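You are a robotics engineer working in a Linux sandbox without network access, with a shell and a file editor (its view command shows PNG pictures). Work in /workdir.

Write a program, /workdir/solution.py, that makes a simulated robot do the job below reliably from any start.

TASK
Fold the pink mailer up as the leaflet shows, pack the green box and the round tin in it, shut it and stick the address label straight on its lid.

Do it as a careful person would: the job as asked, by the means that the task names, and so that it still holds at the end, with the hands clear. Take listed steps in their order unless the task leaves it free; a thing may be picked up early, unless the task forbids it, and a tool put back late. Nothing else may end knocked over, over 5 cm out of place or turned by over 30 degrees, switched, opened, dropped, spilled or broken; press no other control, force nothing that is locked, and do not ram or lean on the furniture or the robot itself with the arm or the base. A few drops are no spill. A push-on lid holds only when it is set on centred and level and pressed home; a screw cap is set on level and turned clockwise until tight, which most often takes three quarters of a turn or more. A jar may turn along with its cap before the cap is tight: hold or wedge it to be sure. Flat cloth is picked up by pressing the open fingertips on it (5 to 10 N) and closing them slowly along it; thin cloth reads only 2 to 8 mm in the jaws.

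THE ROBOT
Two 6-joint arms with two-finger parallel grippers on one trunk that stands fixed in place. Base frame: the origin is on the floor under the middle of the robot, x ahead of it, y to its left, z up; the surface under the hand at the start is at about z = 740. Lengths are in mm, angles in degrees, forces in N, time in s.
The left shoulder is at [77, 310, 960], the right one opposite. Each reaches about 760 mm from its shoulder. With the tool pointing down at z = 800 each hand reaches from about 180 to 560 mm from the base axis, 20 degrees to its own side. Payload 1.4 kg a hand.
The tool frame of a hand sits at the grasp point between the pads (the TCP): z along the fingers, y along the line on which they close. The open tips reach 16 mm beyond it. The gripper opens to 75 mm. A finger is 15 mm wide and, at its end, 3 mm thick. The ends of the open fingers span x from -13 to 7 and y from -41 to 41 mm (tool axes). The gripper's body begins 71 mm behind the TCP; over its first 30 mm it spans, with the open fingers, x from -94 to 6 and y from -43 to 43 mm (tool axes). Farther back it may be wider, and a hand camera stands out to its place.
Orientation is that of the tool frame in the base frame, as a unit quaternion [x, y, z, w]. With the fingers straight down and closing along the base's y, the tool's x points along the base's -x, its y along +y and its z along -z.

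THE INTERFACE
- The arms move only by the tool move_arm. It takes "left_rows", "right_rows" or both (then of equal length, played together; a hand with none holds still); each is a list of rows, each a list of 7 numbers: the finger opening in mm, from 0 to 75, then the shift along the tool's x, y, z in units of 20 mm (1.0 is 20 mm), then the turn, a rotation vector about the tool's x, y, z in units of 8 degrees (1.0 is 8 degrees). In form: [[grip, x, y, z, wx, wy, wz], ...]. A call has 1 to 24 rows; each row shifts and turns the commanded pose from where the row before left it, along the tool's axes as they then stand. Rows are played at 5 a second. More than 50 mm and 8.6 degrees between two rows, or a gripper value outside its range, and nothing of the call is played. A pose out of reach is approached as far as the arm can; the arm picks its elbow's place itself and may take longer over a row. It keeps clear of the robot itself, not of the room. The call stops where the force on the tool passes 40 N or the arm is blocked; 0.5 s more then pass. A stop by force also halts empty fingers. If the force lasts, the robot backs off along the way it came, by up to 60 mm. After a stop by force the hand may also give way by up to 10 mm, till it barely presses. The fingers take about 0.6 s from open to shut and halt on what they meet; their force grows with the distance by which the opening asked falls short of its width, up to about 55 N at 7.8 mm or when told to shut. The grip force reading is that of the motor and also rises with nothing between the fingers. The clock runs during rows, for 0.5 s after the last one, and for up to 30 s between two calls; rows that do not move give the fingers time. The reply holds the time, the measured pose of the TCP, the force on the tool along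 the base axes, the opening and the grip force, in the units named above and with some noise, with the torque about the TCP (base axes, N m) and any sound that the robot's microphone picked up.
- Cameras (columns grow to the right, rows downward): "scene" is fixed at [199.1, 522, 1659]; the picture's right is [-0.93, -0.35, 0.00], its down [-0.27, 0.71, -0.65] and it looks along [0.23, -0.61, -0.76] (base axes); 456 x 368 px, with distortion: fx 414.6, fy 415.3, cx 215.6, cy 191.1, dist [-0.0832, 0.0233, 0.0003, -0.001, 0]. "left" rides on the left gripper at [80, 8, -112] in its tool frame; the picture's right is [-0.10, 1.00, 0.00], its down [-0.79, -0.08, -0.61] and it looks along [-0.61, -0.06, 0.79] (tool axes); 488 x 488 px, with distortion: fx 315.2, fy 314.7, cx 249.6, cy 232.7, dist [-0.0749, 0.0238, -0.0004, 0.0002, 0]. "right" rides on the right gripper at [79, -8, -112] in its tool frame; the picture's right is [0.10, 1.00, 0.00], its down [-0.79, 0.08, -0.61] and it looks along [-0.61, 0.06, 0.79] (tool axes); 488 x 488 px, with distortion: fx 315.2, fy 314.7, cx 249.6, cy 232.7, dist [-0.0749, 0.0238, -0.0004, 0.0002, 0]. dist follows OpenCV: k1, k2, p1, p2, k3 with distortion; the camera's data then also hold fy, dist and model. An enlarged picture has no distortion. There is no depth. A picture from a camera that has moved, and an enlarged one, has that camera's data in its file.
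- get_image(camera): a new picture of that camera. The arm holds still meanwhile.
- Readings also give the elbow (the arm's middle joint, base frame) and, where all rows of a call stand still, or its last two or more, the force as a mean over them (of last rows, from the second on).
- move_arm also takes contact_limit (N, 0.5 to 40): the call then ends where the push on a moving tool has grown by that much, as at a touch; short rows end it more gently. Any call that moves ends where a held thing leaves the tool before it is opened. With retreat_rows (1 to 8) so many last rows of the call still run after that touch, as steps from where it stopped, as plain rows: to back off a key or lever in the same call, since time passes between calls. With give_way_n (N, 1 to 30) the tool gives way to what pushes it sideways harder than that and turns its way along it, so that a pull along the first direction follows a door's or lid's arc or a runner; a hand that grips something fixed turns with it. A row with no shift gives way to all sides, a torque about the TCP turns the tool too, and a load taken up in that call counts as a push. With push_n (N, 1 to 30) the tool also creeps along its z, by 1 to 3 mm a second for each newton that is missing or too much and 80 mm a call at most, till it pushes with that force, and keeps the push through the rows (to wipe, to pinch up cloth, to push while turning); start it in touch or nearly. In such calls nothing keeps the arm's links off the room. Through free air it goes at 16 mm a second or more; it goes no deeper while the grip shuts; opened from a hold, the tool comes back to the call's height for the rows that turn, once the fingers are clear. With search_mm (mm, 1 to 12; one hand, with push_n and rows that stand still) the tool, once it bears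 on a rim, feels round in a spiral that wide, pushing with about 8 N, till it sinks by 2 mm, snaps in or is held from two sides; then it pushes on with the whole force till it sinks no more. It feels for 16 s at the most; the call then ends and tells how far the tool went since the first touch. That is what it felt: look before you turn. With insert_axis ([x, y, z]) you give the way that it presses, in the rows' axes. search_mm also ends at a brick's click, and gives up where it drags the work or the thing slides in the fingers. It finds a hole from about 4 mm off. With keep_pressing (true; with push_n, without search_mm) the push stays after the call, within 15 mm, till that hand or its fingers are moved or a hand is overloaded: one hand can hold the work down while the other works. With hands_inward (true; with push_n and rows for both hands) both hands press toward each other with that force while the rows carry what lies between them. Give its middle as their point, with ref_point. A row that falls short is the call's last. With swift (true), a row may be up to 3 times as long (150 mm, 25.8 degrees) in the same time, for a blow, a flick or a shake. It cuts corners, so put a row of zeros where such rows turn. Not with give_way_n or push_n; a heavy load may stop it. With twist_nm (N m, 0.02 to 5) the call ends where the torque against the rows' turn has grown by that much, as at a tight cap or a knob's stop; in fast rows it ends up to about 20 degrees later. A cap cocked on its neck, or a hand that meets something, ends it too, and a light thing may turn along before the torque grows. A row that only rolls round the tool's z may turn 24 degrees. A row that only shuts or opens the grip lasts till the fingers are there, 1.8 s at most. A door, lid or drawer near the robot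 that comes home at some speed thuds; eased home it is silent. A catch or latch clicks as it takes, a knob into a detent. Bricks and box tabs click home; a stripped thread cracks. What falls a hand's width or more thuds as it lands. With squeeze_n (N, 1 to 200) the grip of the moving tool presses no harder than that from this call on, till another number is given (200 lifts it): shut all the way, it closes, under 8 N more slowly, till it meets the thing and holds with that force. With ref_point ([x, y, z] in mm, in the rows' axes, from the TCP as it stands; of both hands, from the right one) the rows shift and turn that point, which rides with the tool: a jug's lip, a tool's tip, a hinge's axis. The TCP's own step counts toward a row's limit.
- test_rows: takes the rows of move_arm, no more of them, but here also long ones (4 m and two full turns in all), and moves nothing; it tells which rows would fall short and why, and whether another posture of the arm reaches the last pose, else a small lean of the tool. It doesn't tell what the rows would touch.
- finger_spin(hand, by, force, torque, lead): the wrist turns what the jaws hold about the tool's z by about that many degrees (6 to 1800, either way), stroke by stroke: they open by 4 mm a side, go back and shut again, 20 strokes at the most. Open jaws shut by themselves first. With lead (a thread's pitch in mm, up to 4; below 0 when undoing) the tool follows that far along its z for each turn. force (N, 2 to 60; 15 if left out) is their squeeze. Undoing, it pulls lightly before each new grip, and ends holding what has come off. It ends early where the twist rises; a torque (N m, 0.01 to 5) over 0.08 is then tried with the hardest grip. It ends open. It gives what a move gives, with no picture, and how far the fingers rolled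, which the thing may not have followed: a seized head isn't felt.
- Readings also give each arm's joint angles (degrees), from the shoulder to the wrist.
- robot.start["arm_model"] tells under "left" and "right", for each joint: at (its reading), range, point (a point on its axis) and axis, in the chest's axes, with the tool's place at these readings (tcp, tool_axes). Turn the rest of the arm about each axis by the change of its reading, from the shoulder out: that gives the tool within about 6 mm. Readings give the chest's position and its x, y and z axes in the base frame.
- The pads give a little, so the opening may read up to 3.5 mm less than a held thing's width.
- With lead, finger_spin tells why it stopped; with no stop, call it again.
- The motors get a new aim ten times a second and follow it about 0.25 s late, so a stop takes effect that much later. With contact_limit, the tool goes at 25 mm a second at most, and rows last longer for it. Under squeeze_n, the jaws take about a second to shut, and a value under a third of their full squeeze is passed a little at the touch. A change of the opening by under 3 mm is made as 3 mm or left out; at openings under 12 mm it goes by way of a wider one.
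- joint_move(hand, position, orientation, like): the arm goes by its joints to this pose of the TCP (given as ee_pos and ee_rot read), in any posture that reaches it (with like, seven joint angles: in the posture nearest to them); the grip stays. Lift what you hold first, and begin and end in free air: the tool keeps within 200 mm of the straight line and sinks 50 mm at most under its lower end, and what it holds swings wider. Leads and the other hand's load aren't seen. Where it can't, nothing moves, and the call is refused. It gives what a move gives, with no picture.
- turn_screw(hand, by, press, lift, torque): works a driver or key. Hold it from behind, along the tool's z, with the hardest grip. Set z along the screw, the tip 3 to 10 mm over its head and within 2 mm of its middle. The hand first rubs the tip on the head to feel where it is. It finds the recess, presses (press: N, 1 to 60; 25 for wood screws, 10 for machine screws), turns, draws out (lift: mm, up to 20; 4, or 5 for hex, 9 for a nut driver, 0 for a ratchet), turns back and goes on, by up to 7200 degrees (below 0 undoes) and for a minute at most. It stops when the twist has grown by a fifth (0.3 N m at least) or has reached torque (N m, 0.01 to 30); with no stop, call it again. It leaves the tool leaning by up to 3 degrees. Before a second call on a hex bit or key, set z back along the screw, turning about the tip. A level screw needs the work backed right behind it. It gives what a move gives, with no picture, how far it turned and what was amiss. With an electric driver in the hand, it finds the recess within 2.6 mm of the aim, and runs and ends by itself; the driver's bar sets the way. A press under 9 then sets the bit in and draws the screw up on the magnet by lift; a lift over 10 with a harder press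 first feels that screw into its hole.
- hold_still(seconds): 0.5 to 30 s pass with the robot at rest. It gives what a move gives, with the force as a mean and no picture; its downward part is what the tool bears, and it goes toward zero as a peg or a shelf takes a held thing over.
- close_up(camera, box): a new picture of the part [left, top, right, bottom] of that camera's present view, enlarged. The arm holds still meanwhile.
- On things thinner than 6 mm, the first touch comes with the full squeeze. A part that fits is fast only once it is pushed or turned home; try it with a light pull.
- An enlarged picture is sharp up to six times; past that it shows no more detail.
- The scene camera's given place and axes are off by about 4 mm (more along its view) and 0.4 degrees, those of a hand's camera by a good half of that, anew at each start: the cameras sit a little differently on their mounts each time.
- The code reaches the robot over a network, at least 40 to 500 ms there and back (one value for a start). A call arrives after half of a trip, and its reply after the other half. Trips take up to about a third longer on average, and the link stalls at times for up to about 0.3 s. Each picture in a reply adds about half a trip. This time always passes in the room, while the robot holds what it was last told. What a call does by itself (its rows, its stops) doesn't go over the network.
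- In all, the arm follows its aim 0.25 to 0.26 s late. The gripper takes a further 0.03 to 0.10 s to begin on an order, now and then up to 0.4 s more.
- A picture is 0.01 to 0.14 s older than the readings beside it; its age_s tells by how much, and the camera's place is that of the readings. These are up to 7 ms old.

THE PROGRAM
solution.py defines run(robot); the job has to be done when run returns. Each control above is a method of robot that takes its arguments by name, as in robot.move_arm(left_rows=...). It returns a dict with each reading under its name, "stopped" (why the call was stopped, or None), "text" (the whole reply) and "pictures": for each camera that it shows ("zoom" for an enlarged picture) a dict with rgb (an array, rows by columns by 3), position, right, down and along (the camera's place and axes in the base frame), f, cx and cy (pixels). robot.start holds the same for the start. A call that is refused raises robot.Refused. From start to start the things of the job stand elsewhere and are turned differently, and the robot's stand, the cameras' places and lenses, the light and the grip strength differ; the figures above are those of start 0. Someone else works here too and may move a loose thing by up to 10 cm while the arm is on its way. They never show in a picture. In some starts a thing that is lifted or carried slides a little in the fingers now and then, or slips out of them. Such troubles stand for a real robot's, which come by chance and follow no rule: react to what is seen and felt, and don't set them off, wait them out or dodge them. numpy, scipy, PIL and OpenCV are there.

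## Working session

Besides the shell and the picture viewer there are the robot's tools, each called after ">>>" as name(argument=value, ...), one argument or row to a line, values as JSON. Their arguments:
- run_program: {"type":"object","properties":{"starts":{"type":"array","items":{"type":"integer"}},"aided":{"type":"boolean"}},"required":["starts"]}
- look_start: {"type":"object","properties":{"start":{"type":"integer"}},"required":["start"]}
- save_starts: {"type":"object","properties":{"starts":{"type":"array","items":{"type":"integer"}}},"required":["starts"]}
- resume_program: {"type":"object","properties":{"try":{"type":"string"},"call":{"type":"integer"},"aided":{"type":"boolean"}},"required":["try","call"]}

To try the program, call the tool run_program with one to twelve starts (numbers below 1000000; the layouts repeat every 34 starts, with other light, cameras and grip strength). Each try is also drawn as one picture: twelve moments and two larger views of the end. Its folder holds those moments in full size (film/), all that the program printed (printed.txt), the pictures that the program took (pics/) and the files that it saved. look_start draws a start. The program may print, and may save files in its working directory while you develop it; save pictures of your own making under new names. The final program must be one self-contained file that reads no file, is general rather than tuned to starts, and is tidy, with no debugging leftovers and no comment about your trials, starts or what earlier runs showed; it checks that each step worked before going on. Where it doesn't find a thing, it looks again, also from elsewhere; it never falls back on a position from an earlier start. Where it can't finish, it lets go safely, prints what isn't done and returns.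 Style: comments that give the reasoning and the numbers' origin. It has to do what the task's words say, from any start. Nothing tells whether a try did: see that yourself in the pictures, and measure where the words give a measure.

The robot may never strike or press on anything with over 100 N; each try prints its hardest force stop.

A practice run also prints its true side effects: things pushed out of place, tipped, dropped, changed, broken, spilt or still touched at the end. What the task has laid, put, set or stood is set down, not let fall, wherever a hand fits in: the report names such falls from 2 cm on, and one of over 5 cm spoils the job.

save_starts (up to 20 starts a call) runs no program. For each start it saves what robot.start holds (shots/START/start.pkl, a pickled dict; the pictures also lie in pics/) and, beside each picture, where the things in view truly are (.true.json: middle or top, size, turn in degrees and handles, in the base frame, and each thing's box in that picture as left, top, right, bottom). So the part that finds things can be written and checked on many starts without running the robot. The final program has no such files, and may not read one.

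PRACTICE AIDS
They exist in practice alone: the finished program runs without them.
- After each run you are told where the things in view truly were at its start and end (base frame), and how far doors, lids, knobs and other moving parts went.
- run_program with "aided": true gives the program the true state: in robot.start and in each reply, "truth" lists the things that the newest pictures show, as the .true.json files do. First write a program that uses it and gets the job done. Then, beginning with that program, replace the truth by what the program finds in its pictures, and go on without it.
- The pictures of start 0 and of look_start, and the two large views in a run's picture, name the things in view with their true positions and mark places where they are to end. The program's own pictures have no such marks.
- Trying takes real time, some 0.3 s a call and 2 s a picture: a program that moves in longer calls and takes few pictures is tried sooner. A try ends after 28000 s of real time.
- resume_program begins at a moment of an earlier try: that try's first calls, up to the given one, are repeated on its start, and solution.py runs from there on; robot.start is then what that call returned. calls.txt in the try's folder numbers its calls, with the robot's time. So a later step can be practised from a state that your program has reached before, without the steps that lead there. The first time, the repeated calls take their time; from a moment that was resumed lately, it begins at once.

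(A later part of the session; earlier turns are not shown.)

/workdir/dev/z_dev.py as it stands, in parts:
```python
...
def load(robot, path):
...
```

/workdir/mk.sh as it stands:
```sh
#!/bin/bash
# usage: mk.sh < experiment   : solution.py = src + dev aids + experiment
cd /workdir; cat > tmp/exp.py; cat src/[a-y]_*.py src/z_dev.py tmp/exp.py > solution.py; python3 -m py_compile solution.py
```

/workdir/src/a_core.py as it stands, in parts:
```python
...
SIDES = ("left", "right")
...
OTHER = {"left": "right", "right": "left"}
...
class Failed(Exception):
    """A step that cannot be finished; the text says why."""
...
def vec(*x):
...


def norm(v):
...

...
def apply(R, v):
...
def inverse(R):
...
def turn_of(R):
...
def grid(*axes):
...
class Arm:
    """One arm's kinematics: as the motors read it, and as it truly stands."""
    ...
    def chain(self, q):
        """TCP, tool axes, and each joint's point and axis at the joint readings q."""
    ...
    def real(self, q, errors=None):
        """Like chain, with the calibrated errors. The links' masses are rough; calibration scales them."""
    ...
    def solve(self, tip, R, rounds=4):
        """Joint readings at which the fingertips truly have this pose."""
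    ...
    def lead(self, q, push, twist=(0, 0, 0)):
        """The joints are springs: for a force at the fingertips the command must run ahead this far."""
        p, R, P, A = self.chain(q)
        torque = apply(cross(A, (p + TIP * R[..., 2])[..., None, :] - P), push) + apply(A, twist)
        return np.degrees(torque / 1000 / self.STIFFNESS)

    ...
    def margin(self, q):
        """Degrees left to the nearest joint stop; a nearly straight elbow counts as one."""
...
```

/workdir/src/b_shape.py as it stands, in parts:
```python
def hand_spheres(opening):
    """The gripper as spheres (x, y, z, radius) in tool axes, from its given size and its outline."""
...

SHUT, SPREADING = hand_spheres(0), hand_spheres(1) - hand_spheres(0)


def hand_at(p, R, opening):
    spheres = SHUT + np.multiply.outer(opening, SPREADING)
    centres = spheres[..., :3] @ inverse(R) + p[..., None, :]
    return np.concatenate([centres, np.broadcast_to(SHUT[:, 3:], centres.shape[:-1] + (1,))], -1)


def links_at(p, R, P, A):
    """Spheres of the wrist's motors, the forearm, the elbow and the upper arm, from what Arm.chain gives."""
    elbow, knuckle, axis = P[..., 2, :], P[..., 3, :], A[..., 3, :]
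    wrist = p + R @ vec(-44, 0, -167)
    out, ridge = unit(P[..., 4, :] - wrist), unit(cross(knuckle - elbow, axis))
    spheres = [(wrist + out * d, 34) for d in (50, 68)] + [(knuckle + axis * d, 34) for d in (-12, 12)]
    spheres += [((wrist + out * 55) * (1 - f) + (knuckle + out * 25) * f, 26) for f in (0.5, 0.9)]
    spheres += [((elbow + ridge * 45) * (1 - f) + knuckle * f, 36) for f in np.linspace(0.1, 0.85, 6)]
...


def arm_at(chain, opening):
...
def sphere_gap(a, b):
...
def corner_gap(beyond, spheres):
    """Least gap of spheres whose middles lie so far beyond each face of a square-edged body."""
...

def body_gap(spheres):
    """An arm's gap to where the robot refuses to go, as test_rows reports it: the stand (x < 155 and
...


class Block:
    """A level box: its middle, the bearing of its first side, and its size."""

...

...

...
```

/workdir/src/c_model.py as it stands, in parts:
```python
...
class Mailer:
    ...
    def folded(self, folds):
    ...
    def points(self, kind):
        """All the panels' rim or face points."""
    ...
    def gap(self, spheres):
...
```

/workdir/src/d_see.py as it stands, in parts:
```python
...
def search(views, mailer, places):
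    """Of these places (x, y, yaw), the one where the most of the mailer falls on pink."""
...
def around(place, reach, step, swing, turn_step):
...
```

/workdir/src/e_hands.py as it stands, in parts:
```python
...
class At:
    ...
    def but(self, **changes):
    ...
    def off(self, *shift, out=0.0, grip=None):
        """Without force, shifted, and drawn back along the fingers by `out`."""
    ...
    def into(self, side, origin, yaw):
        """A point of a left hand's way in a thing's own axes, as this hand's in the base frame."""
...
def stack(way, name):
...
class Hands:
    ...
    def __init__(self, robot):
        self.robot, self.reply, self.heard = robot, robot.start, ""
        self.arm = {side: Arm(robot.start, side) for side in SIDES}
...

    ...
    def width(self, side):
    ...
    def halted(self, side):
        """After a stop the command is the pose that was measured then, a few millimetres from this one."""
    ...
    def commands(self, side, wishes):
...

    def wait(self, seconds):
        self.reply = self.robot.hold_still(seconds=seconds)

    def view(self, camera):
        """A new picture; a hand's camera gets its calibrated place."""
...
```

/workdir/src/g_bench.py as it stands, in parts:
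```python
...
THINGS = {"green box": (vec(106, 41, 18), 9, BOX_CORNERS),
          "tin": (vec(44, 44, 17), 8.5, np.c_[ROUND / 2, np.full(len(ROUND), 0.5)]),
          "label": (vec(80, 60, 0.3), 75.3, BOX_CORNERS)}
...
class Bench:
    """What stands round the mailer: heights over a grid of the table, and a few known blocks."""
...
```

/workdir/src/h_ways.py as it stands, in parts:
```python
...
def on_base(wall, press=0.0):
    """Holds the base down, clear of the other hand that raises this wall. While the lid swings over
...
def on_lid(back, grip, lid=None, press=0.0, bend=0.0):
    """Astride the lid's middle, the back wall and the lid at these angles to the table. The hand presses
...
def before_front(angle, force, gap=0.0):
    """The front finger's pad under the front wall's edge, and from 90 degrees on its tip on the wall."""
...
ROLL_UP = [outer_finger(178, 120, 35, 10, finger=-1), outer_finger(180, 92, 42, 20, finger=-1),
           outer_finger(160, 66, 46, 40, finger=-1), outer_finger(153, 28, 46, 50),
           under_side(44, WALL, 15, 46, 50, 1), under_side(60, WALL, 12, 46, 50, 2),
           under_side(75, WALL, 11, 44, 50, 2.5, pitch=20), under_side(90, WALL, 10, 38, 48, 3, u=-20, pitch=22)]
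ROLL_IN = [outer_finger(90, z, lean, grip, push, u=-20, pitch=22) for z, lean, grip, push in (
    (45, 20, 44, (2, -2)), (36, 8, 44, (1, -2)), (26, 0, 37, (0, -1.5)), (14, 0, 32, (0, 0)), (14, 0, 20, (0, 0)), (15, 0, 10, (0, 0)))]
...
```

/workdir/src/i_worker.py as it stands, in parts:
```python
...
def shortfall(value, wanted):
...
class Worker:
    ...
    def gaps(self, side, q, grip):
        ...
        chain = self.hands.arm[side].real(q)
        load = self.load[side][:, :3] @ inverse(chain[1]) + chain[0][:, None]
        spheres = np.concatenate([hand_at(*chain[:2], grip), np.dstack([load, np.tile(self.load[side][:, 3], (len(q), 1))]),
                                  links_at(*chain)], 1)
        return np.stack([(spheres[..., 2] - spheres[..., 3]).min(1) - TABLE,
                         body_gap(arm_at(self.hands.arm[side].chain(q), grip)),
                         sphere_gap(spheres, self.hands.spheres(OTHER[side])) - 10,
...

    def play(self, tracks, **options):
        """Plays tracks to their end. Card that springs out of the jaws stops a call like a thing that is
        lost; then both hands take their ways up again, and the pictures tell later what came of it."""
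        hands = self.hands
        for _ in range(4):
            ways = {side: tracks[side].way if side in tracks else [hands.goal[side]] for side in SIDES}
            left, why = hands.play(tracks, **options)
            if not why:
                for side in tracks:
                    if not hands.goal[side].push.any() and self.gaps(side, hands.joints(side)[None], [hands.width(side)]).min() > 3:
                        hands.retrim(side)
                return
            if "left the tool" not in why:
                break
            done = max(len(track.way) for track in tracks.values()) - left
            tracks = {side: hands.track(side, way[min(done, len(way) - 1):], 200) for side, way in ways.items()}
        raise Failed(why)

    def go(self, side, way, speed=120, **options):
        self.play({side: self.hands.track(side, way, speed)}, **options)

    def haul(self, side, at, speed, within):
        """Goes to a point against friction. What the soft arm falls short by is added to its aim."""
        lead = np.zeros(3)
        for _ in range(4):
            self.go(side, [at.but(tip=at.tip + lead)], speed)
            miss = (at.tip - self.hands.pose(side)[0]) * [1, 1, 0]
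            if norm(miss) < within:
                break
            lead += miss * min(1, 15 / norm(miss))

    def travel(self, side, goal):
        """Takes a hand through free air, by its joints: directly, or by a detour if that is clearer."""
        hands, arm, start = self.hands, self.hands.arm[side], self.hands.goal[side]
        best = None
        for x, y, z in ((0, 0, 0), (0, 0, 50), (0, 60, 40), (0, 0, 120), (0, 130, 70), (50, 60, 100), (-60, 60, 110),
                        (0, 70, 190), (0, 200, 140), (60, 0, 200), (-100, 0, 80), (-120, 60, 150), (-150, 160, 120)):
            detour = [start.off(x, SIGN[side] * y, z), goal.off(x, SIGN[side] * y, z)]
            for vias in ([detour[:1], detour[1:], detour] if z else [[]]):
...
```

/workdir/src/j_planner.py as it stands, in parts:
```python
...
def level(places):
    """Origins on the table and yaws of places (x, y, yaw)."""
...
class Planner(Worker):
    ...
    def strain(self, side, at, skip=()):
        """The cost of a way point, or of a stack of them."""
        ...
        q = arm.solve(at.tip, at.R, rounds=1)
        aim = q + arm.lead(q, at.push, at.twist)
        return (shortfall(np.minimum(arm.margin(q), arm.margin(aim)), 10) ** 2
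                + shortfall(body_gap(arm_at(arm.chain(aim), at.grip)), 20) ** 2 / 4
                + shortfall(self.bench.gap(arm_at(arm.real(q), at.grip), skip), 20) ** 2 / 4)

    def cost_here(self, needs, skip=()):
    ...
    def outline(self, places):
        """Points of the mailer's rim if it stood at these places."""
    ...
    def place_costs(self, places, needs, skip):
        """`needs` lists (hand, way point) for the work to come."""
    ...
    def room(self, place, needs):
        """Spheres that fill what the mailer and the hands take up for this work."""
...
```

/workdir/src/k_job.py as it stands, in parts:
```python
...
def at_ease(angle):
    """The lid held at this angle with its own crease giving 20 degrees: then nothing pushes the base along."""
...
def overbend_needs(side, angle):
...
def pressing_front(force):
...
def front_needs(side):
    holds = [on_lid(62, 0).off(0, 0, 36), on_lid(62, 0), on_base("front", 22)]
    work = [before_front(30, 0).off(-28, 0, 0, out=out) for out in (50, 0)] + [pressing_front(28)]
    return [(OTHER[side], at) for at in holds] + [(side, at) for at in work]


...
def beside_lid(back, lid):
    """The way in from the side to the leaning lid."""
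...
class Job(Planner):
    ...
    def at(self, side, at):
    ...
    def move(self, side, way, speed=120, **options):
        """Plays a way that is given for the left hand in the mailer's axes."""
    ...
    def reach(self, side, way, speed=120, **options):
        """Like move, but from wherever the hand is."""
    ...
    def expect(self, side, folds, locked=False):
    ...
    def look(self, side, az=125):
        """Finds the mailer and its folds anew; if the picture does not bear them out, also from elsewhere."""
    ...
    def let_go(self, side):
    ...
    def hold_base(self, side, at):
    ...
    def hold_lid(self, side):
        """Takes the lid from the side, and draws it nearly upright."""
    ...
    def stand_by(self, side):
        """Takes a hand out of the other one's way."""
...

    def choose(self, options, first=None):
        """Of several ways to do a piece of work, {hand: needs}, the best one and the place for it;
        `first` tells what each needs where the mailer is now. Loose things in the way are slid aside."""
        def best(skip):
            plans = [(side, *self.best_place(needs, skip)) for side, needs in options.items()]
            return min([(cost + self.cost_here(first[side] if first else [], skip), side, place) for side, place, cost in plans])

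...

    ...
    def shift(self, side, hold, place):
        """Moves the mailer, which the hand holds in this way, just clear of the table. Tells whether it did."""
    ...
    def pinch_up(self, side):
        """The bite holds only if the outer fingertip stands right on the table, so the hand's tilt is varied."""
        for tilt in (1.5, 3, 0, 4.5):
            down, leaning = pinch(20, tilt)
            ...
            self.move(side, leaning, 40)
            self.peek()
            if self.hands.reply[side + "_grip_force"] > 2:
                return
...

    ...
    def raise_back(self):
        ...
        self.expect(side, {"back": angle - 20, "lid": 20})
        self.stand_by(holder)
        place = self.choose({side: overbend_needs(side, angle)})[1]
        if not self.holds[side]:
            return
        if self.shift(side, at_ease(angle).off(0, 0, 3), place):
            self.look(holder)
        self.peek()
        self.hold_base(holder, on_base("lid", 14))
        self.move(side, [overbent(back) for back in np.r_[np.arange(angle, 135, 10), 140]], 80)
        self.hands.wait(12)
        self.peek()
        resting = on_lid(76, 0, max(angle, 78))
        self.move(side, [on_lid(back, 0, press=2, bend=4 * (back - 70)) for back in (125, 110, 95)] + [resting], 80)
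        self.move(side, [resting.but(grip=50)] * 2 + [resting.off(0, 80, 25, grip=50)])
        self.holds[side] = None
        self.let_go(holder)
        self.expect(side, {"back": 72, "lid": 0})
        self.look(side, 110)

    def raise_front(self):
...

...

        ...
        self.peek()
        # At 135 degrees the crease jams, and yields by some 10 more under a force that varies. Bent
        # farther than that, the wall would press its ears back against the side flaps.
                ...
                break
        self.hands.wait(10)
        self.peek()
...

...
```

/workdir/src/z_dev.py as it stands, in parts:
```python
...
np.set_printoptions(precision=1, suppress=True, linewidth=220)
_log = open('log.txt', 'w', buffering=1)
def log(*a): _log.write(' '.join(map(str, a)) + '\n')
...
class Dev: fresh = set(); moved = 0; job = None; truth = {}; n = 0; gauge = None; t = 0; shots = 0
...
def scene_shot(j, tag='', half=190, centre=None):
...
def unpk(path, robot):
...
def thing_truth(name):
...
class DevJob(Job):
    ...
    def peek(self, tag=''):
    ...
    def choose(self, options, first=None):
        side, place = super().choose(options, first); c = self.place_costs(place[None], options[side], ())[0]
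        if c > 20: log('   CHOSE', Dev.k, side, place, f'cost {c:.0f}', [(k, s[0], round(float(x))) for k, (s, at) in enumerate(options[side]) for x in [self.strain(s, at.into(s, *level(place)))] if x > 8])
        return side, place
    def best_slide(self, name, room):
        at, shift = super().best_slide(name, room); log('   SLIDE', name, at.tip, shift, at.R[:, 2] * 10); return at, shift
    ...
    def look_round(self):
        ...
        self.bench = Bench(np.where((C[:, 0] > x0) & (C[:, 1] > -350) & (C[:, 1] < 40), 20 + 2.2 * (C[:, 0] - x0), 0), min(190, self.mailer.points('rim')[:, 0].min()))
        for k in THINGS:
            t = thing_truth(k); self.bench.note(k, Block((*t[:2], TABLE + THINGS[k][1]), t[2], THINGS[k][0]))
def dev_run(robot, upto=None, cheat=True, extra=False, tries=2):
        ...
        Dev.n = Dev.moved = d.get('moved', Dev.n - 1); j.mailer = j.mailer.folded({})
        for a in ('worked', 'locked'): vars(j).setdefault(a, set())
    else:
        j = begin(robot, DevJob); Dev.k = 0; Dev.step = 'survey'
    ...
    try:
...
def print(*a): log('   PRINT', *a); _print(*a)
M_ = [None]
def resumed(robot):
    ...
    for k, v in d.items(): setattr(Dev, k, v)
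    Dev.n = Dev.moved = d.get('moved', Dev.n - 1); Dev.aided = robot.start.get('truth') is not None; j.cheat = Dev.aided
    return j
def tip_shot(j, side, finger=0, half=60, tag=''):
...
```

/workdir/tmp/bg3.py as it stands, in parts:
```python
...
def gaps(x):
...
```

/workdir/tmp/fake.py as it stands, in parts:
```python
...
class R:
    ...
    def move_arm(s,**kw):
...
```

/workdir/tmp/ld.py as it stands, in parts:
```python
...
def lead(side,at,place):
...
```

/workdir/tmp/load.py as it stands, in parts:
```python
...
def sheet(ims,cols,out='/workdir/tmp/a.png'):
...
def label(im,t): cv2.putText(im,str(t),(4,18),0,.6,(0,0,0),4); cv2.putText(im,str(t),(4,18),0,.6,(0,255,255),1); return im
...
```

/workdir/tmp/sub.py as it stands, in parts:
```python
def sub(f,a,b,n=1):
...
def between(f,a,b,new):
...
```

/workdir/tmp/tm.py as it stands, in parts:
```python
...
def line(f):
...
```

```bash
cd /workdir; cp -r src old/src_ctx10a; cat tmp/dryall.sh; cat tmp/fake.py; cat tmp/sub.py
```

```text
#!/bin/bash
cd /workdir; printf '%s\n' "$@" | xargs -P2 -I{} sh -c 'python3 tmp/fake.py {} > tmp/dry/out{}.txt 2>&1'
for n in "$@"; do grep -a 'PRINT\|! travel\|CHOSE\|Error' tmp/dry/$n/log.txt | awk '!s[$0]++' | head -5 | cut -c1-170 | sed "s/^ */$n: /; s/ \+/ /g"; done; echo "ended: $(for n in "$@"; do grep -ac '=== END' tmp/dry/$n/log.txt; done | grep -c 1) of $#"
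"""kinematic stand-in for the robot, to catch slips before a real run"""
import pickle,sys,os,runpy,numpy as np
os.environ['DRY']='1'; n=int(sys.argv[1]); os.makedirs(f'/workdir/tmp/dry/{n}',exist_ok=True); os.chdir(f'/workdir/tmp/dry/{n}')
G=runpy.run_path('/workdir/solution.py'); G=G['run'].__globals__; globals().update({k:v for k,v in G.items() if not k.startswith('__') and k!='n'})
st=pickle.load(open(f'/workdir/shots/{n}/start.pkl','rb'))
class R:
    start=st; Refused=RuntimeError
    def __init__(s):
        s.arm={k:Arm(st,k) for k in SIDES}; s.r=dict(st); s.r.update(stopped=None,text='t:'); s.r.pop('pictures')
        for a in s.arm.values(): a.errors=a.errors*0
    def q(s,k): return np.array(s.r[k+'_joint angles'])[Arm.USED]
    def joint_move(s,**k): return dict(s.r)
    def hold_still(s,seconds): s.r['t']+=seconds; return dict(s.r)
    def move_arm(s,**kw):
        for k in SIDES:
            if k+'_rows' in kw:
                p,Q=s.arm[k].chain(s.q(k))[:2]; lim=3 if kw.get('swift') else 1
                for r in kw[k+'_rows']:
                    r=np.array(r); assert norm(r[1:4])<=2.5*lim and norm(r[4:])<=1.075*lim and 0<=r[0]<=75,r
                    p=p+Q@r[1:4]*20; Q=Q@turn(r[4:]*8)
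                s.r[k+'_grip_force']=float(os.environ.get('GF',9)); s.r[k+'_joint angles']=np.insert(s.arm[k].solve(p+16*Q[:,2],Q),2,0); s.r[k+'_width']=max(r[0],42 if G['Dev'].job and G['Dev'].job.holds[k] in ('tin','green box') or G['Dev'].step.startswith('packing') and k=='left' else 2.3); nrow=len(kw[k+'_rows'])
        s.r['t']=round(s.r['t']+nrow*.2+.8,1); return dict(s.r)
    def get_image(s,camera):
        pic=dict(st['pictures'][camera]); s.r['t']=round(s.r['t']+.4,1)
        if camera!='scene':
            p0,R0=s.arm[camera].chain(np.array(st[camera+'_joint angles'])[Arm.USED])[:2]; p,Q=s.arm[camera].chain(s.q(camera))[:2]
            pic['position']=p+Q@R0.T@(pic['position']-p0)
            for k in('right','down','along'): pic[k]=Q@R0.T@pic[k]
        return dict(s.r,pictures={camera:pic})
        v=View(pic,np.zeros((1,4))); im=np.zeros((v.rgb.shape[0]*2,v.rgb.shape[1]*2,3),'u1')+np.uint8([155,168,184])
        for name,(Q,t) in M.frames.items():
            c=PANELS[name].corners; c=np.vstack([np.linspace(a,b,6) for a,b in zip(c,np.roll(c,-1,0))])+[0,0,1.4]
            cv2.fillPoly(im,[np.round(v.project(c@Q.T+t)*2+.5).astype('i4')],(210,152,156))
        pic['rgb']=cv2.resize(im,None,fx=.5,fy=.5,interpolation=cv2.INTER_AREA)
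        return dict(s.r,pictures={camera:pic})
    def close_up(s,camera,box): r=s.get_image(camera); r['pictures']={'zoom':r['pictures'][camera]}; return r
T={t['name']:t for c in('scene','left','right') for t in json.load(open(f'/workdir/shots/{n}/pics/000_{c}.true.json'))['things']}
M=Mailer((*T['pink mailer']['centre'][:2],740),rz(T['pink mailer']['yaw']+90))
G['M_'][0]=M; st['truth']=list(T.values()); G['run'](R())
def sub(f,a,b,n=1):
    f='/workdir/src/'+[x for x in __import__('os').listdir('/workdir/src') if x.startswith(f)][0]
    s=open(f).read(); assert s.count(a)>=1,(f,a); assert n==0 or s.count(a)==1,('many',f,a); open(f,'w').write(s.replace(a,b))
def between(f,a,b,new):
    f='/workdir/src/'+[x for x in __import__('os').listdir('/workdir/src') if x.startswith(f)][0]
    s=open(f).read(); i=s.index(a); k=s.index(b,i); open(f,'w').write(s[:i]+new+s[k:])
```

```bash
cd /workdir; python3 - <<'E'
exec(open('tmp/sub.py').read())
between('b','def hand_at(','def links_at(','''# The larger spheres by which the robot keeps the gripper off its own body, fitted to what test_rows refuses.
GUARD = np.array([(94, 0, -125, 14), (-40, 0, -142, 38)] + [(x, s * y, z, r) for s in (-1, 1) for x, y, z, r in (
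    (-83, 42, -61, 28), (-7, 34, -53, 37), (-2, 35, -1, 19))], float)


def carried(spheres, p, R):
    """Spheres in tool axes, in the base frame."""
    centres = spheres[..., :3] @ inverse(R) + p[..., None, :]
    return np.concatenate([centres, np.broadcast_to(spheres[..., 3:], centres.shape[:-1] + (1,))], -1)


def hand_at(p, R, opening):
    return carried(SHUT + np.multiply.outer(opening, SPREADING), p, R)


''')
sub('b',"hand_spheres(1) - hand_spheres(0)\n\n\n# The","hand_spheres(1) - hand_spheres(0)\n# The")
between('b','def body_gap(','class Block','''def body_gap(chain):
    """An arm's gap to where the robot refuses to go: the stand's plate (x < 155, z from 800 to 857),
    the post on its axis, and the arm's own shoulder."""
    spheres = np.concatenate([carried(GUARD, *chain[:2]), links_at(*chain)], -2)
    free = spheres[..., :-2, :]
    return np.min([corner_gap(np.abs(free[..., [0, 2]] - [0, 828.5]) - [155, 28.5], free),
                   (norm(spheres[..., :2]) - spheres[..., 3]).min(-1),
                   sphere_gap(spheres[..., :-14, :], spheres[..., -3:, :])], 0)


''')
sub('i','''        load = self.load[side][:, :3] @ inverse(chain[1]) + chain[0][:, None]
        spheres = np.concatenate([hand_at(*chain[:2], grip), np.dstack([load, np.tile(self.load[side][:, 3], (len(q), 1))]),
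                                  links_at(*chain)], 1)''','''        spheres = np.concatenate([arm_at(chain, grip), carried(self.load[side], *chain[:2])], 1)''')
sub('i','body_gap(arm_at(self.hands.arm[side].chain(q), grip))','body_gap(self.hands.arm[side].chain(q))')
sub('j','''        aim = q + arm.lead(q, at.push, at.twist)
        return (shortfall(np.minimum(arm.margin(q), arm.margin(aim)), 10) ** 2
                + shortfall(body_gap(arm_at(arm.chain(aim), at.grip)), 20) ** 2 / 4''','''        aims = q + np.multiply.outer([0, 0.5, 1] if at.push.any() else [0], arm.lead(q, at.push, at.twist))
        return (shortfall(arm.margin(aims).min(0), 10) ** 2
                + shortfall(body_gap(arm.chain(aims)).min(0), 15) ** 2 / 4''')
sub('a','''        """The joints are springs: for a force at the fingertips the command must run ahead this far."""''','''        """The joints are springs: for a force at the fingertips the command must run ahead this far.
        The robot takes a hand that is 25 degrees behind its command for blocked, so 21 is the limit."""''')
sub('a','''        return np.degrees(torque / 1000 / self.STIFFNESS)''','''        lead = np.degrees(torque / 1000 / self.STIFFNESS)
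        return lead * 21 / np.maximum(norm(apply(inverse(A), lead)), 21)[..., None]''')
between('e','    def play(self, tracks','    def wait(','''    def play(self, tracks, **options):
        """Plays tracks for one hand or both together. Gives the number of rows that are left when
        the robot stops early, and why it did. A row that falls a little short ends only its call."""
        first, length = 0, max(len(track.way) for track in tracks.values())
        while first < length:
            rows, aims, numbers = {}, {}, np.arange(first, min(first + 24, length))
            for side, track in tracks.items():
                k = numbers.clip(0, len(track.way) - 1)
                aims[side] = self.commands(side, track.aims[k])
                p, R = self.arm[side].chain(np.vstack([self.aim[side], aims[side]]))[:2]
                back = inverse(R[:-1])
                rows[side + "_rows"] = np.c_[stack(track.way, "grip")[k].clip(0, 75), apply(back, np.diff(p, axis=0)) / 20,
                                             turn_of(back @ R[1:]) / 8]
            steps = np.vstack(list(rows.values()))
            if norm(steps[:, 1:4]).max() > 2.45 or norm(steps[:, 4:]).max() > 1.06:
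                options = options | {"swift": True}
            try:
                self.reply = self.robot.move_arm(**{name: r.tolist() for name, r in rows.items()}, **options)
            except self.robot.Refused as why:
                return length - first, str(why)
            text = self.reply["text"]
            self.heard += "".join(re.findall(r"heard:.*", text))
            stop, short = re.search(r"stopped in row (\\d+).*", text), re.search(r"out of reach.*?row (\\d+).*short by ([\\d.]+).*", text)
            played = min(int((stop or short)[1]), len(numbers)) if stop or short else len(numbers)
            first += played
            for side, track in tracks.items():
                k = min(first, len(track.way)) - 1
                self.aim[side], self.wish[side], self.goal[side] = aims[side][played - 1], track.aims[k], track.way[k]
            if stop or self.reply["stopped"] and not short:
                for side in SIDES:
                    self.halted(side)
                return length - first + 1, stop[0] if stop else self.reply["stopped"]
            before, self.short = self.short, float(short[2]) if short else 0
            if self.short > max(before + 3, 25):
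                return length - first, short[0]
        return 0, None

''')
sub('e','''self.robot, self.reply, self.heard = robot, robot.start, ""''','''self.robot, self.reply, self.heard, self.short = robot, robot.start, "", 0''')
sub('i','''                    if not hands.goal[side].push.any() and self.gaps(''','''                    if not hands.goal[side].push.any() and not hands.short and self.gaps(''')
sub('k','for tilt in (1.5, 3, 0, 4.5):','for tilt in (1.2, 0, 2.5, -1, 4):')
between('k','        # At 135 degrees the crease jams','        self.hands.wait(10)','''        # At 135 degrees the wall jams, with its ears on the side flaps. 14 N give some 7 degrees more;
        # much more than that would bend the ears back.
        self.move(side, [pressing_front(14 if front < 70 else 20)] * 2)
''')
sub('k','[pressing_front(28)]','[before_front(90, 5), pressing_front(14)]')
between('k','''        self.stand_by(holder)
        place = self.choose({side: overbend_needs''','        self.peek()\n        self.hold_base(holder, on_base("lid", 14))','''        self.stand_by(holder)
        # Where this hand has no room to bend the wall over, the other one takes the lid from it.
        taking = beside_lid(angle - 20, angle) + [at_ease(angle).but(grip=30)] + [at_ease(angle)] * 3
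        handing = [(side, at_ease(angle))] + [(holder, at) for at in taking[:2]]
        bender, place = self.choose({side: overbend_needs(side, angle), holder: handing + overbend_needs(holder, angle)}, favourite=side)
        if not self.holds[side]:
            return
        if self.shift(side, at_ease(angle).off(0, 0, 3), place):
            self.look(holder)
        if bender != side:
            self.holds[bender] = "lid"
            self.reach(bender, taking, 80)
            if not 0.8 < self.hands.width(bender) < 5:
                raise Failed("the lid is not in the jaws")
            self.stand_by(side)
            side, holder = bender, side
''')
sub('k','def choose(self, options, first=None):','def choose(self, options, first=None, favourite=None):')
sub('k','''            return min([(cost + self.cost_here(first[side] if first else [], skip), side, place) for side, place, cost in plans])''','''            return min([(cost + self.cost_here(first[side] if first else [], skip) + 20 * (favourite == OTHER[side]), side, place)
                        for side, place, cost in plans])''')
sub('z','def choose(self, options, first=None):\n        side, place = super().choose(options, first)','def choose(self, options, first=None, **kw):\n        side, place = super().choose(options, first, **kw)')
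sub('z',"        for k in THINGS:\n            t = thing_truth(k)","""        real = sorted(f for f in glob.glob('/workdir/runs/*/ck0.pkl') if int(f.split('start')[1].split('/')[0]) % 34 == int(sys.argv[1]) and f >= '/workdir/runs/097')
        if real:
            o = unpk(real[-1], None)[0]; self.bench = o.bench; M_[0] = self.mailer = o.mailer.folded({}); log('REAL', real[-1]); return
        for k in THINGS:
            t = thing_truth(k)""")
sub('z',"        for a in ('worked', 'locked'): vars(j).setdefault(a, set())","        for a in ('worked', 'locked'): vars(j).setdefault(a, set())\n        j.hands.short = 0")
sub('z',"Dev.aided = robot.start.get('truth') is not None; j.cheat = Dev.aided\n    return j","Dev.aided = robot.start.get('truth') is not None; j.cheat = Dev.aided; j.hands.short = 0\n    return j")
E
python3 - <<'E'
exec(open('/workdir/tmp/load.py').read())
import re
D,st=pickle.load(open('/workdir/runs/102_start257/body.pkl','rb')); arms={s:Arm(st,s) for s in SIDES}; g=[]
for s,grip,Q,d,t in D:
    m=re.search(r"row (\d+): the arm would meet the robot",t)
    if m and int(m[1])>1: k=int(m[1])-1; g.append(body_gap(arms[s].chain((Q[k]+Q[k-1])/2)))
g=np.sort(g).round(); print(g[:14],g[-14:])
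E
echo "def run(robot): dev_run(robot, tries=3)" | ./mk.sh; time tmp/dryall.sh $(seq 0 33)
```

```text
[-9. -8. -7. -7. -6. -5. -5. -5. -5. -5. -4. -4. -4. -4.] [ 4.  4.  4.  4.  4.  5.  6.  6.  6.  6.  7.  7.  9. 13.]
2: CHOSE 10 right [368. 57.5 -7. ] cost 84 [(0, 'l', 10), (7, 'r', 19), (13, 'r', 49)]
5: CHOSE 0 left [380. 0. 0.] cost 35 [(0, 'r', 10), (1, 'l', 9)]
5: CHOSE 2 right [320. -29.5 -12. ] cost 25 [(0, 'r', 10)]
11: CHOSE 0 left [430. 75. 13.] cost 31 [(3, 'l', 13)]
12: CHOSE 0 left [368. 17.5 -12. ] cost 23 []
15: CHOSE 0 right [358. 104.5 0. ] cost 123 [(0, 'l', 19), (4, 'r', 14), (6, 'r', 66)]
15: CHOSE 3 left [330. 170. 24.] cost 120 [(0, 'l', 32), (4, 'r', 14), (5, 'r', 47)]
15: CHOSE 4 left [410. 130. 32.] cost 115 [(4, 'r', 44), (5, 'r', 49)]
15: CHOSE 5 left [410. 130. 32.] cost 101 [(4, 'r', 44), (5, 'r', 49)]
15: CHOSE 10 right [368. 49.5 -7. ] cost 102 [(4, 'r', 27), (6, 'r', 10), (13, 'r', 49)]
19: CHOSE 0 right [368. 45.5 0. ] cost 58 [(6, 'r', 24)]
27: CHOSE 0 left [422. 100.5 12. ] cost 73 [(3, 'l', 59)]
27: CHOSE 4 left [332. 178. 19.] cost 87 [(4, 'r', 85)]
27: CHOSE 5 left [332. 178. 19.] cost 87 [(4, 'r', 85)]
27: CHOSE 10 right [388. 29.5 -9. ] cost 27 [(6, 'r', 10)]
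31: CHOSE 0 left [408. 95. 35.] cost 25 []
31: CHOSE 2 right [332. 49.5 0. ] cost 22 []
31: CHOSE 3 left [392. 87. -24.] cost 25 []
33: CHOSE 0 right [368. 49.5 0. ] cost 29 [(6, 'r', 23)]
33: CHOSE 10 right [368. 49.5 -7. ] cost 68 [(4, 'r', 12), (13, 'r', 49)]
ended: 34 of 34
real	2m28.356s
user	4m49.120s
sys	0m2.207s
```

```bash
cd /workdir; python3 - <<'E'
exec(open('tmp/sub.py').read())
sub('z',"[(k, s[0], round(float(x))) for k, (s, at) in enumerate(options[side]) for x in [self.strain(s, at.into(s, *level(place)))] if x > 8])","' '.join(f'{k}{s[0]}:{self.why(s, at.into(s, *level(place)))}' for k, (s, at) in enumerate(options[side]) if self.strain(s, at.into(s, *level(place))) > 8), 'rim %.0f' % min(self.bench.gap(self.outline(self.mailer.place + f * (place - self.mailer.place))) for f in (.3, .65, 1)))")
sub('z',"    def best_slide(self, name, room):","""    def why(self, s, at):
        arm = self.hands.arm[s]; q = arm.solve(at.tip, at.R); aims = q + np.outer([0, .5, 1], arm.lead(q, at.push, at.twist)); sp = arm_at(arm.real(q), at.grip)
        g = {'J': arm.margin(aims).min() * 2, 'body': body_gap(arm.chain(aims)).min() + 5, 'field': self.bench.gap(sp, list(self.bench.blocks))} | {k[:4]: b.gap(sp) for k, b in self.bench.blocks.items()}
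        return ','.join(f'{k}{v / 2 if k == "J" else v - 5 * (k == "body"):.0f}' for k, v in g.items() if v < 16)
    def best_slide(self, name, room):""")
E
echo "def run(robot): dev_run(robot, tries=3)" | ./mk.sh; tmp/dryall.sh 2 15 19 27 33 5; cat > tmp/mp.py <<'E'
exec(open('tmp/load.py').read()); exec(open('src/z_dev.py').read().replace("open('log.txt', 'w', buffering=1)","sys.stdout"))
ims=[]
for n in map(int,sys.argv[1:]):
    f=sorted(f for f in glob.glob('/workdir/runs/*/ck0.pkl') if int(f.split('start')[1].split('/')[0]) % 34 == n)[-1]
    j=unpk(f,None)[0]; b=j.bench; S=.5
    px=lambda p:(int((550-p[1])*S),int((800-p[0])*S))
    im=np.full((400,500,3),255,'u1')
    for c,h in zip(Bench.CELLS,b.heights.ravel()):
        if h>0: cv2.rectangle(im,px(c+5),px(c-5),(255-min(h,200),)*3,-1)
    for k,bl in b.blocks.items(): cv2.polylines(im,[np.array([px(bl.at(*(vec(a,c,0)*bl.size/2))) for a,c in((1,1),(1,-1),(-1,-1),(-1,1))])],1,(0,150,0),2)
    for p in j.mailer.points('rim'): cv2.circle(im,px(p),1,(200,0,255),-1)
    cv2.line(im,px((155,600)),px((155,-600)),(255,0,0),1)
    for x in range(200,800,100): cv2.putText(im,str(x),px((x,545)),0,.35,(0,0,255))
    for y in range(-400,500,100): cv2.putText(im,str(y),px((30,y+15)),0,.35,(0,0,255))
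    ims.append(label(im,n))
sheet(ims,3)
E
python3 tmp/mp.py 2 15 19 27 33 5
```

```text
2: CHOSE 10 right [368. 57.5 -7. ] cost 84 0l:J7 7r:J6 13r:body1 rim 60
15: CHOSE 0 right [358. 104.5 0. ] cost 123 0l:J6 4r:J6 6r:body-1 rim 6
15: CHOSE 3 left [330. 170. 24.] cost 120 0l:J6,body6 4r:labe13,feed14 5r:labe6,feed9 rim 7
15: CHOSE 4 left [410. 130. 32.] cost 115 4r:labe14,feed7 5r:field6,labe8,feed6 rim 3
15: CHOSE 5 left [410. 130. 32.] cost 101 4r:labe14,feed7 5r:field6,labe8,feed6 rim 15
15: CHOSE 10 right [368. 49.5 -7. ] cost 102 4r:field10 6r:labe14,feed15 13r:body1 rim 40
19: CHOSE 0 right [368. 45.5 0. ] cost 58 6r:body5 rim 5
27: CHOSE 0 left [422. 100.5 12. ] cost 73 3l:J2 rim 10
27: CHOSE 4 left [332. 178. 19.] cost 87 4r:feed2 rim 37
27: CHOSE 5 left [332. 178. 19.] cost 87 4r:feed2 rim 37
27: CHOSE 10 right [388. 29.5 -9. ] cost 27 6r:labe14,feed14 rim 42
33: CHOSE 0 right [368. 49.5 0. ] cost 29 6r:body5 rim 18
33: CHOSE 10 right [368. 49.5 -7. ] cost 68 4r:field13 13r:body1 rim 45
5: CHOSE 0 left [380. 0. 0.] cost 35 0r:feed14 1l:J7 rim 8
5: CHOSE 2 right [320. -29.5 -12. ] cost 25 0r:body9 rim 7
ended: 6 of 6
```

View /workdir/tmp/a.png

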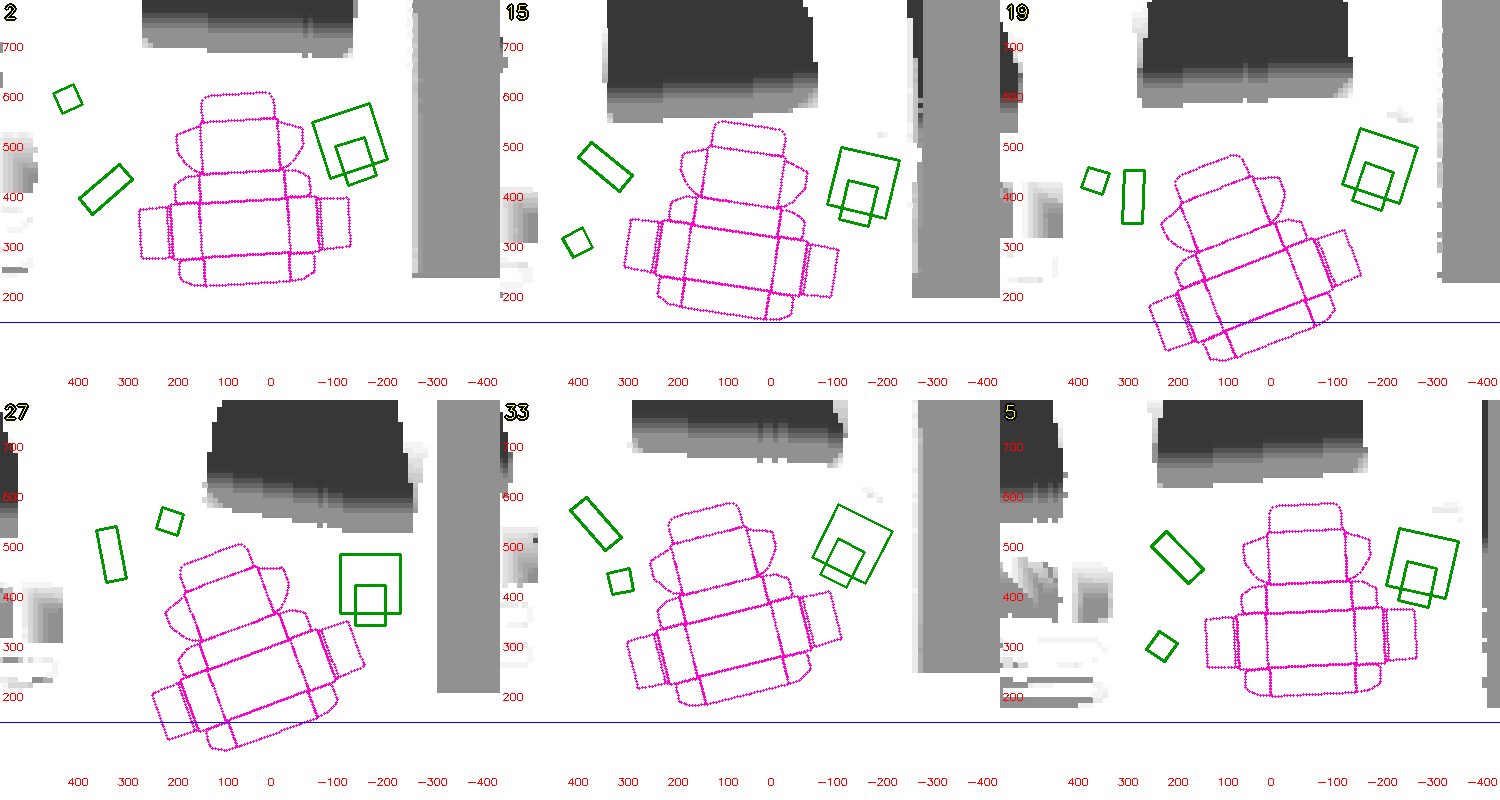

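```bash
cd /workdir; python3 - <<'E'
exec(open('tmp/sub.py').read())
between('j','        places = grid(np.arange(260, 420, 30)','    def room(','''        coarse = grid(np.arange(260, 440, 30), np.arange(-150, 226, 37.5), np.r_[-24:25:12, here[2]])
        found = [(staying - 12, 0, here)]
        for place in coarse[self.place_costs(coarse, needs, skip).argsort()[:3]]:
            for reach, swing in ((20, 8), (8, 3), (4, 2)):
                places = around(place, reach, reach, swing, swing)
                costs = self.place_costs(places, needs, skip)
                place = places[costs.argmin()]
            found.append((costs.min(), len(found), place))
        cost, moved, place = min(found)
        return place, cost if moved else staying

''')
E
cat <<'E' | ./mk.sh
def run(robot):
    j = resumed(robot); j.cheat = False; side = 'right'; holder = 'left'
    j.let_go(holder); j.look(holder); j.hold_lid(holder); j.move(holder, [on_lid(92, 0, press=7)], 50); j.expect(side, {"back": 90, "lid": 0})
    j.look(side, 160); c = j.mailer.at(0, -85, 40)
    j.reach(side, ROLL_UP[:5], 80); scene_shot(j, '', 100, c); j.hands.view(side)
    for at in ROLL_UP[6:] + ROLL_IN[:4]:
        j.move(side, [at], 50); scene_shot(j, '', 100, c); v = j.hands.view(side); cv2.imwrite(f'h{Dev.n}.jpg', v.rgb[..., ::-1])
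E
```

```text
(no output)
```

>>> resume_program(
  try="101_start243",
  call=217,
  aided=true,
)

```text
start 243: the program ran to its end; ended at 407 s after 33 calls; force stops 0; side effects: mo mailer lid is still touched; mo mailer left dust is still touched; mo mailer right inner is still touched; picture: runs/103_start243/film.png
truly, at the start (base frame, mm): pink mailer middle [338.0, -79.0, 741.0], turned -88.0 degrees; green box middle [502.0, 187.0, 749.0], turned -137.0 degrees; pink mailer inside top [342.0, -79.0, 743.0], turned -88.0 degrees; round tin middle [325.0, 218.0, 748.0], turned -100.0 degrees; address label middle [443.0, -295.0, 815.0], turned -103.0 degrees; pink mailer front wall middle [255.0, -82.0, 741.0], turned to 0.0 degrees (shut 90.0, open 0.0); pink mailer right outer wall middle [342.0, -197.0, 741.0], turned to -0.0 degrees (shut 90.0, open 0.0); pink mailer right front ear middle [260.0, -191.0, 741.0], turned to -0.0 degrees (shut 90.0, open 0.0); pink mailer right wall top middle [343.0, -229.0, 741.0], turned to 0.0 degrees (shut 90.0, open 0.0); pink mailer back wall middle [421.0, -76.0, 741.0], turned to -0.0 degrees (shut 90.0, open 0.0); pink mailer left inner wall middle [331.0, 102.0, 741.0], turned to 0.0 degrees (shut 90.0, open 0.0); pink mailer left wall top middle [332.0, 70.0, 741.0], turned to 0.0 degrees (shut 90.0, open 0.0); pink mailer left front ear middle [252.0, 26.0, 741.0], turned to -0.0 degrees (shut 90.0, open 0.0); pink mailer right back ear middle [423.0, -185.0, 741.0], turned to 0.0 degrees (shut 90.0, open 0.0); pink mailer left outer wall middle [333.0, 38.0, 741.0], turned to -0.0 degrees (shut 90.0, open 0.0); pink mailer right inner wall middle [344.0, -261.0, 741.0],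 turned to 0.0 degrees (shut 90.0, open 0.0)
truly, at the end (base frame, mm): pink mailer middle [382.0, -53.0, 741.0], turned -98.0 degrees; green box middle [502.0, 187.0, 749.0], turned -137.0 degrees; pink mailer inside top [386.0, -54.0, 743.0], turned -98.0 degrees; address label middle [443.0, -295.0, 815.0], turned -103.0 degrees; pink mailer left lid wing middle [448.0, 37.0, 852.0], turned to 6.5 degrees (shut 90.0, open 0.0); pink mailer right inner wall middle [370.0, -138.0, 799.0], turned to 96.0 degrees (shut 90.0, open 0.0); pink mailer right front ear middle [339.0, -132.0, 770.0], turned to 91.2 degrees (shut 90.0, open 0.0); pink mailer right wall top middle [366.0, -166.0, 797.0], turned to 23.3 degrees (shut 90.0, open 0.0); pink mailer right outer wall middle [368.0, -153.0, 768.0], turned to 64.2 degrees (shut 90.0, open 0.0); pink mailer lid middle [436.0, -61.0, 852.0], turned to 4.0 degrees (shut 90.0, open 0.0); pink mailer right back ear middle [402.0, -140.0, 770.0], turned to 93.9 degrees (shut 90.0, open 0.0); pink mailer front wall middle [328.0, -46.0, 770.0], turned to 87.7 degrees (shut 90.0, open 0.0); pink mailer right lid wing middle [422.0, -158.0, 852.0], turned to 2.7 degrees (shut 90.0, open 0.0); pink mailer tuck flap middle [434.0, -61.0, 929.0], turned to 1.3 degrees (shut 90.0, open 0.0); pink mailer left back ear middle [426.0, 30.0, 770.0], turned to 81.5 degrees (shut 90.0, open 0.0); pink mailer back wall middle [437.0, -61.0, 771.0], turned to 87.7 degrees (shut 90.0, open 0.0)
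truly, parts that move: pink mailer front wall turns from 90 (shut) to 0 (open) degrees: 0 at the start, 0 to 146.9 on the way, 87.7 at the end; pink mailer right outer wall turns from 90 (shut) to 0 (open) degrees: -0 at the start, -2.7 to 90.4 on the way, 64.2 at the end; pink mailer right front ear turns from 90 (shut) to 0 (open) degrees: -0 at the start, -27.9 to 154.1 on the way, 91.2 at the end; pink mailer right wall top turns from 90 (shut) to 0 (open) degrees: 0 at the start, -0.5 to 28.9 on the way, 23.3 at the end; pink mailer back wall turns from 90 (shut) to 0 (open) degrees: -0 at the start, -0.7 to 87.9 on the way, 87.7 at the end; pink mailer left inner wall turns from 90 (shut) to 0 (open) degrees: 0 at the start, 0 to 0 on the way, -0 at the end; pink mailer left wall top turns from 90 (shut) to 0 (open) degrees: 0 at the start, 0 to 0 on the way, -0 at the end; pink mailer left front ear turns from 90 (shut) to 0 (open) degrees: -0 at the start, -27.9 to 154 on the way, 90.4 at the end
```

```bash
cd /workdir; grep -a '>>\|run R\|run/' runs/103_start243/log.txt | sed -E 's/Lfe=.*(Rfe)/\1/; s/\?.*//; s/ +/ /g' | cut -c1-140 | tail -14; python3 - <<'E'
exec(open('tmp/load.py').read())
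a=sorted(glob.glob('runs/103_start243/v*.jpg'))[1:]; b=sorted(glob.glob('runs/103_start243/h*.jpg'))
sheet([cv2.resize(cv2.imread(f),(300,240)) for f in a[1:]]+[cv2.resize(cv2.imread(f)[60:400,70:430],(300,280)) for f in b[1:]],5)
E
```

```text
#231 >> [363.1 -48.7 -8.3] tilt 0 B=88 lid=3 tuck=1 Lbe=82 Lw=7 Rfe=90 Rbe=77 Ro=15 Rt=24 Ri=98 Rw=3 
#234 >> [366. -44.7 -8.3] tilt 0 B=87 lid=5 tuck=1 Lbe=82 Lw=8 Rfe=90 Rbe=87 Ro=35 Rt=29 Ri=97 Rw=3 
#237 >> [366.1 -45.7 -7.3] tilt 0 F=88 lid=5 tuck=1 Lbe=82 Lw=7 Rfe=91 Rbe=86 Ro=63 Rt=23 Ri=93 Rw=3 
#240 >> [366.1 -45.7 -7.3] tilt 0 F=88 lid=4 tuck=1 Lbe=82 Lw=7 Rfe=91 Rbe=95 Ro=64 Rt=23 Ri=96 Rw=3 
#243 >> [366.1 -45.7 -7.3] tilt 0 F=88 lid=4 tuck=1 Lbe=82 Lw=7 Rfe=91 Rbe=95 Ro=64 Rt=23 Ri=96 Rw=3 
#246 >> [366.1 -45.7 -7.3] tilt 0 F=88 lid=4 tuck=1 Lbe=82 Lw=7 Rfe=92 Rbe=95 Ro=64 Rt=23 Ri=96 Rw=3 
#249 >> [366.1 -45.7 -7.3] tilt 0 F=88 lid=4 tuck=1 Lbe=82 Lw=6 Rfe=91 Rbe=94 Ro=64 Rt=23 Ri=96 Rw=3 
```

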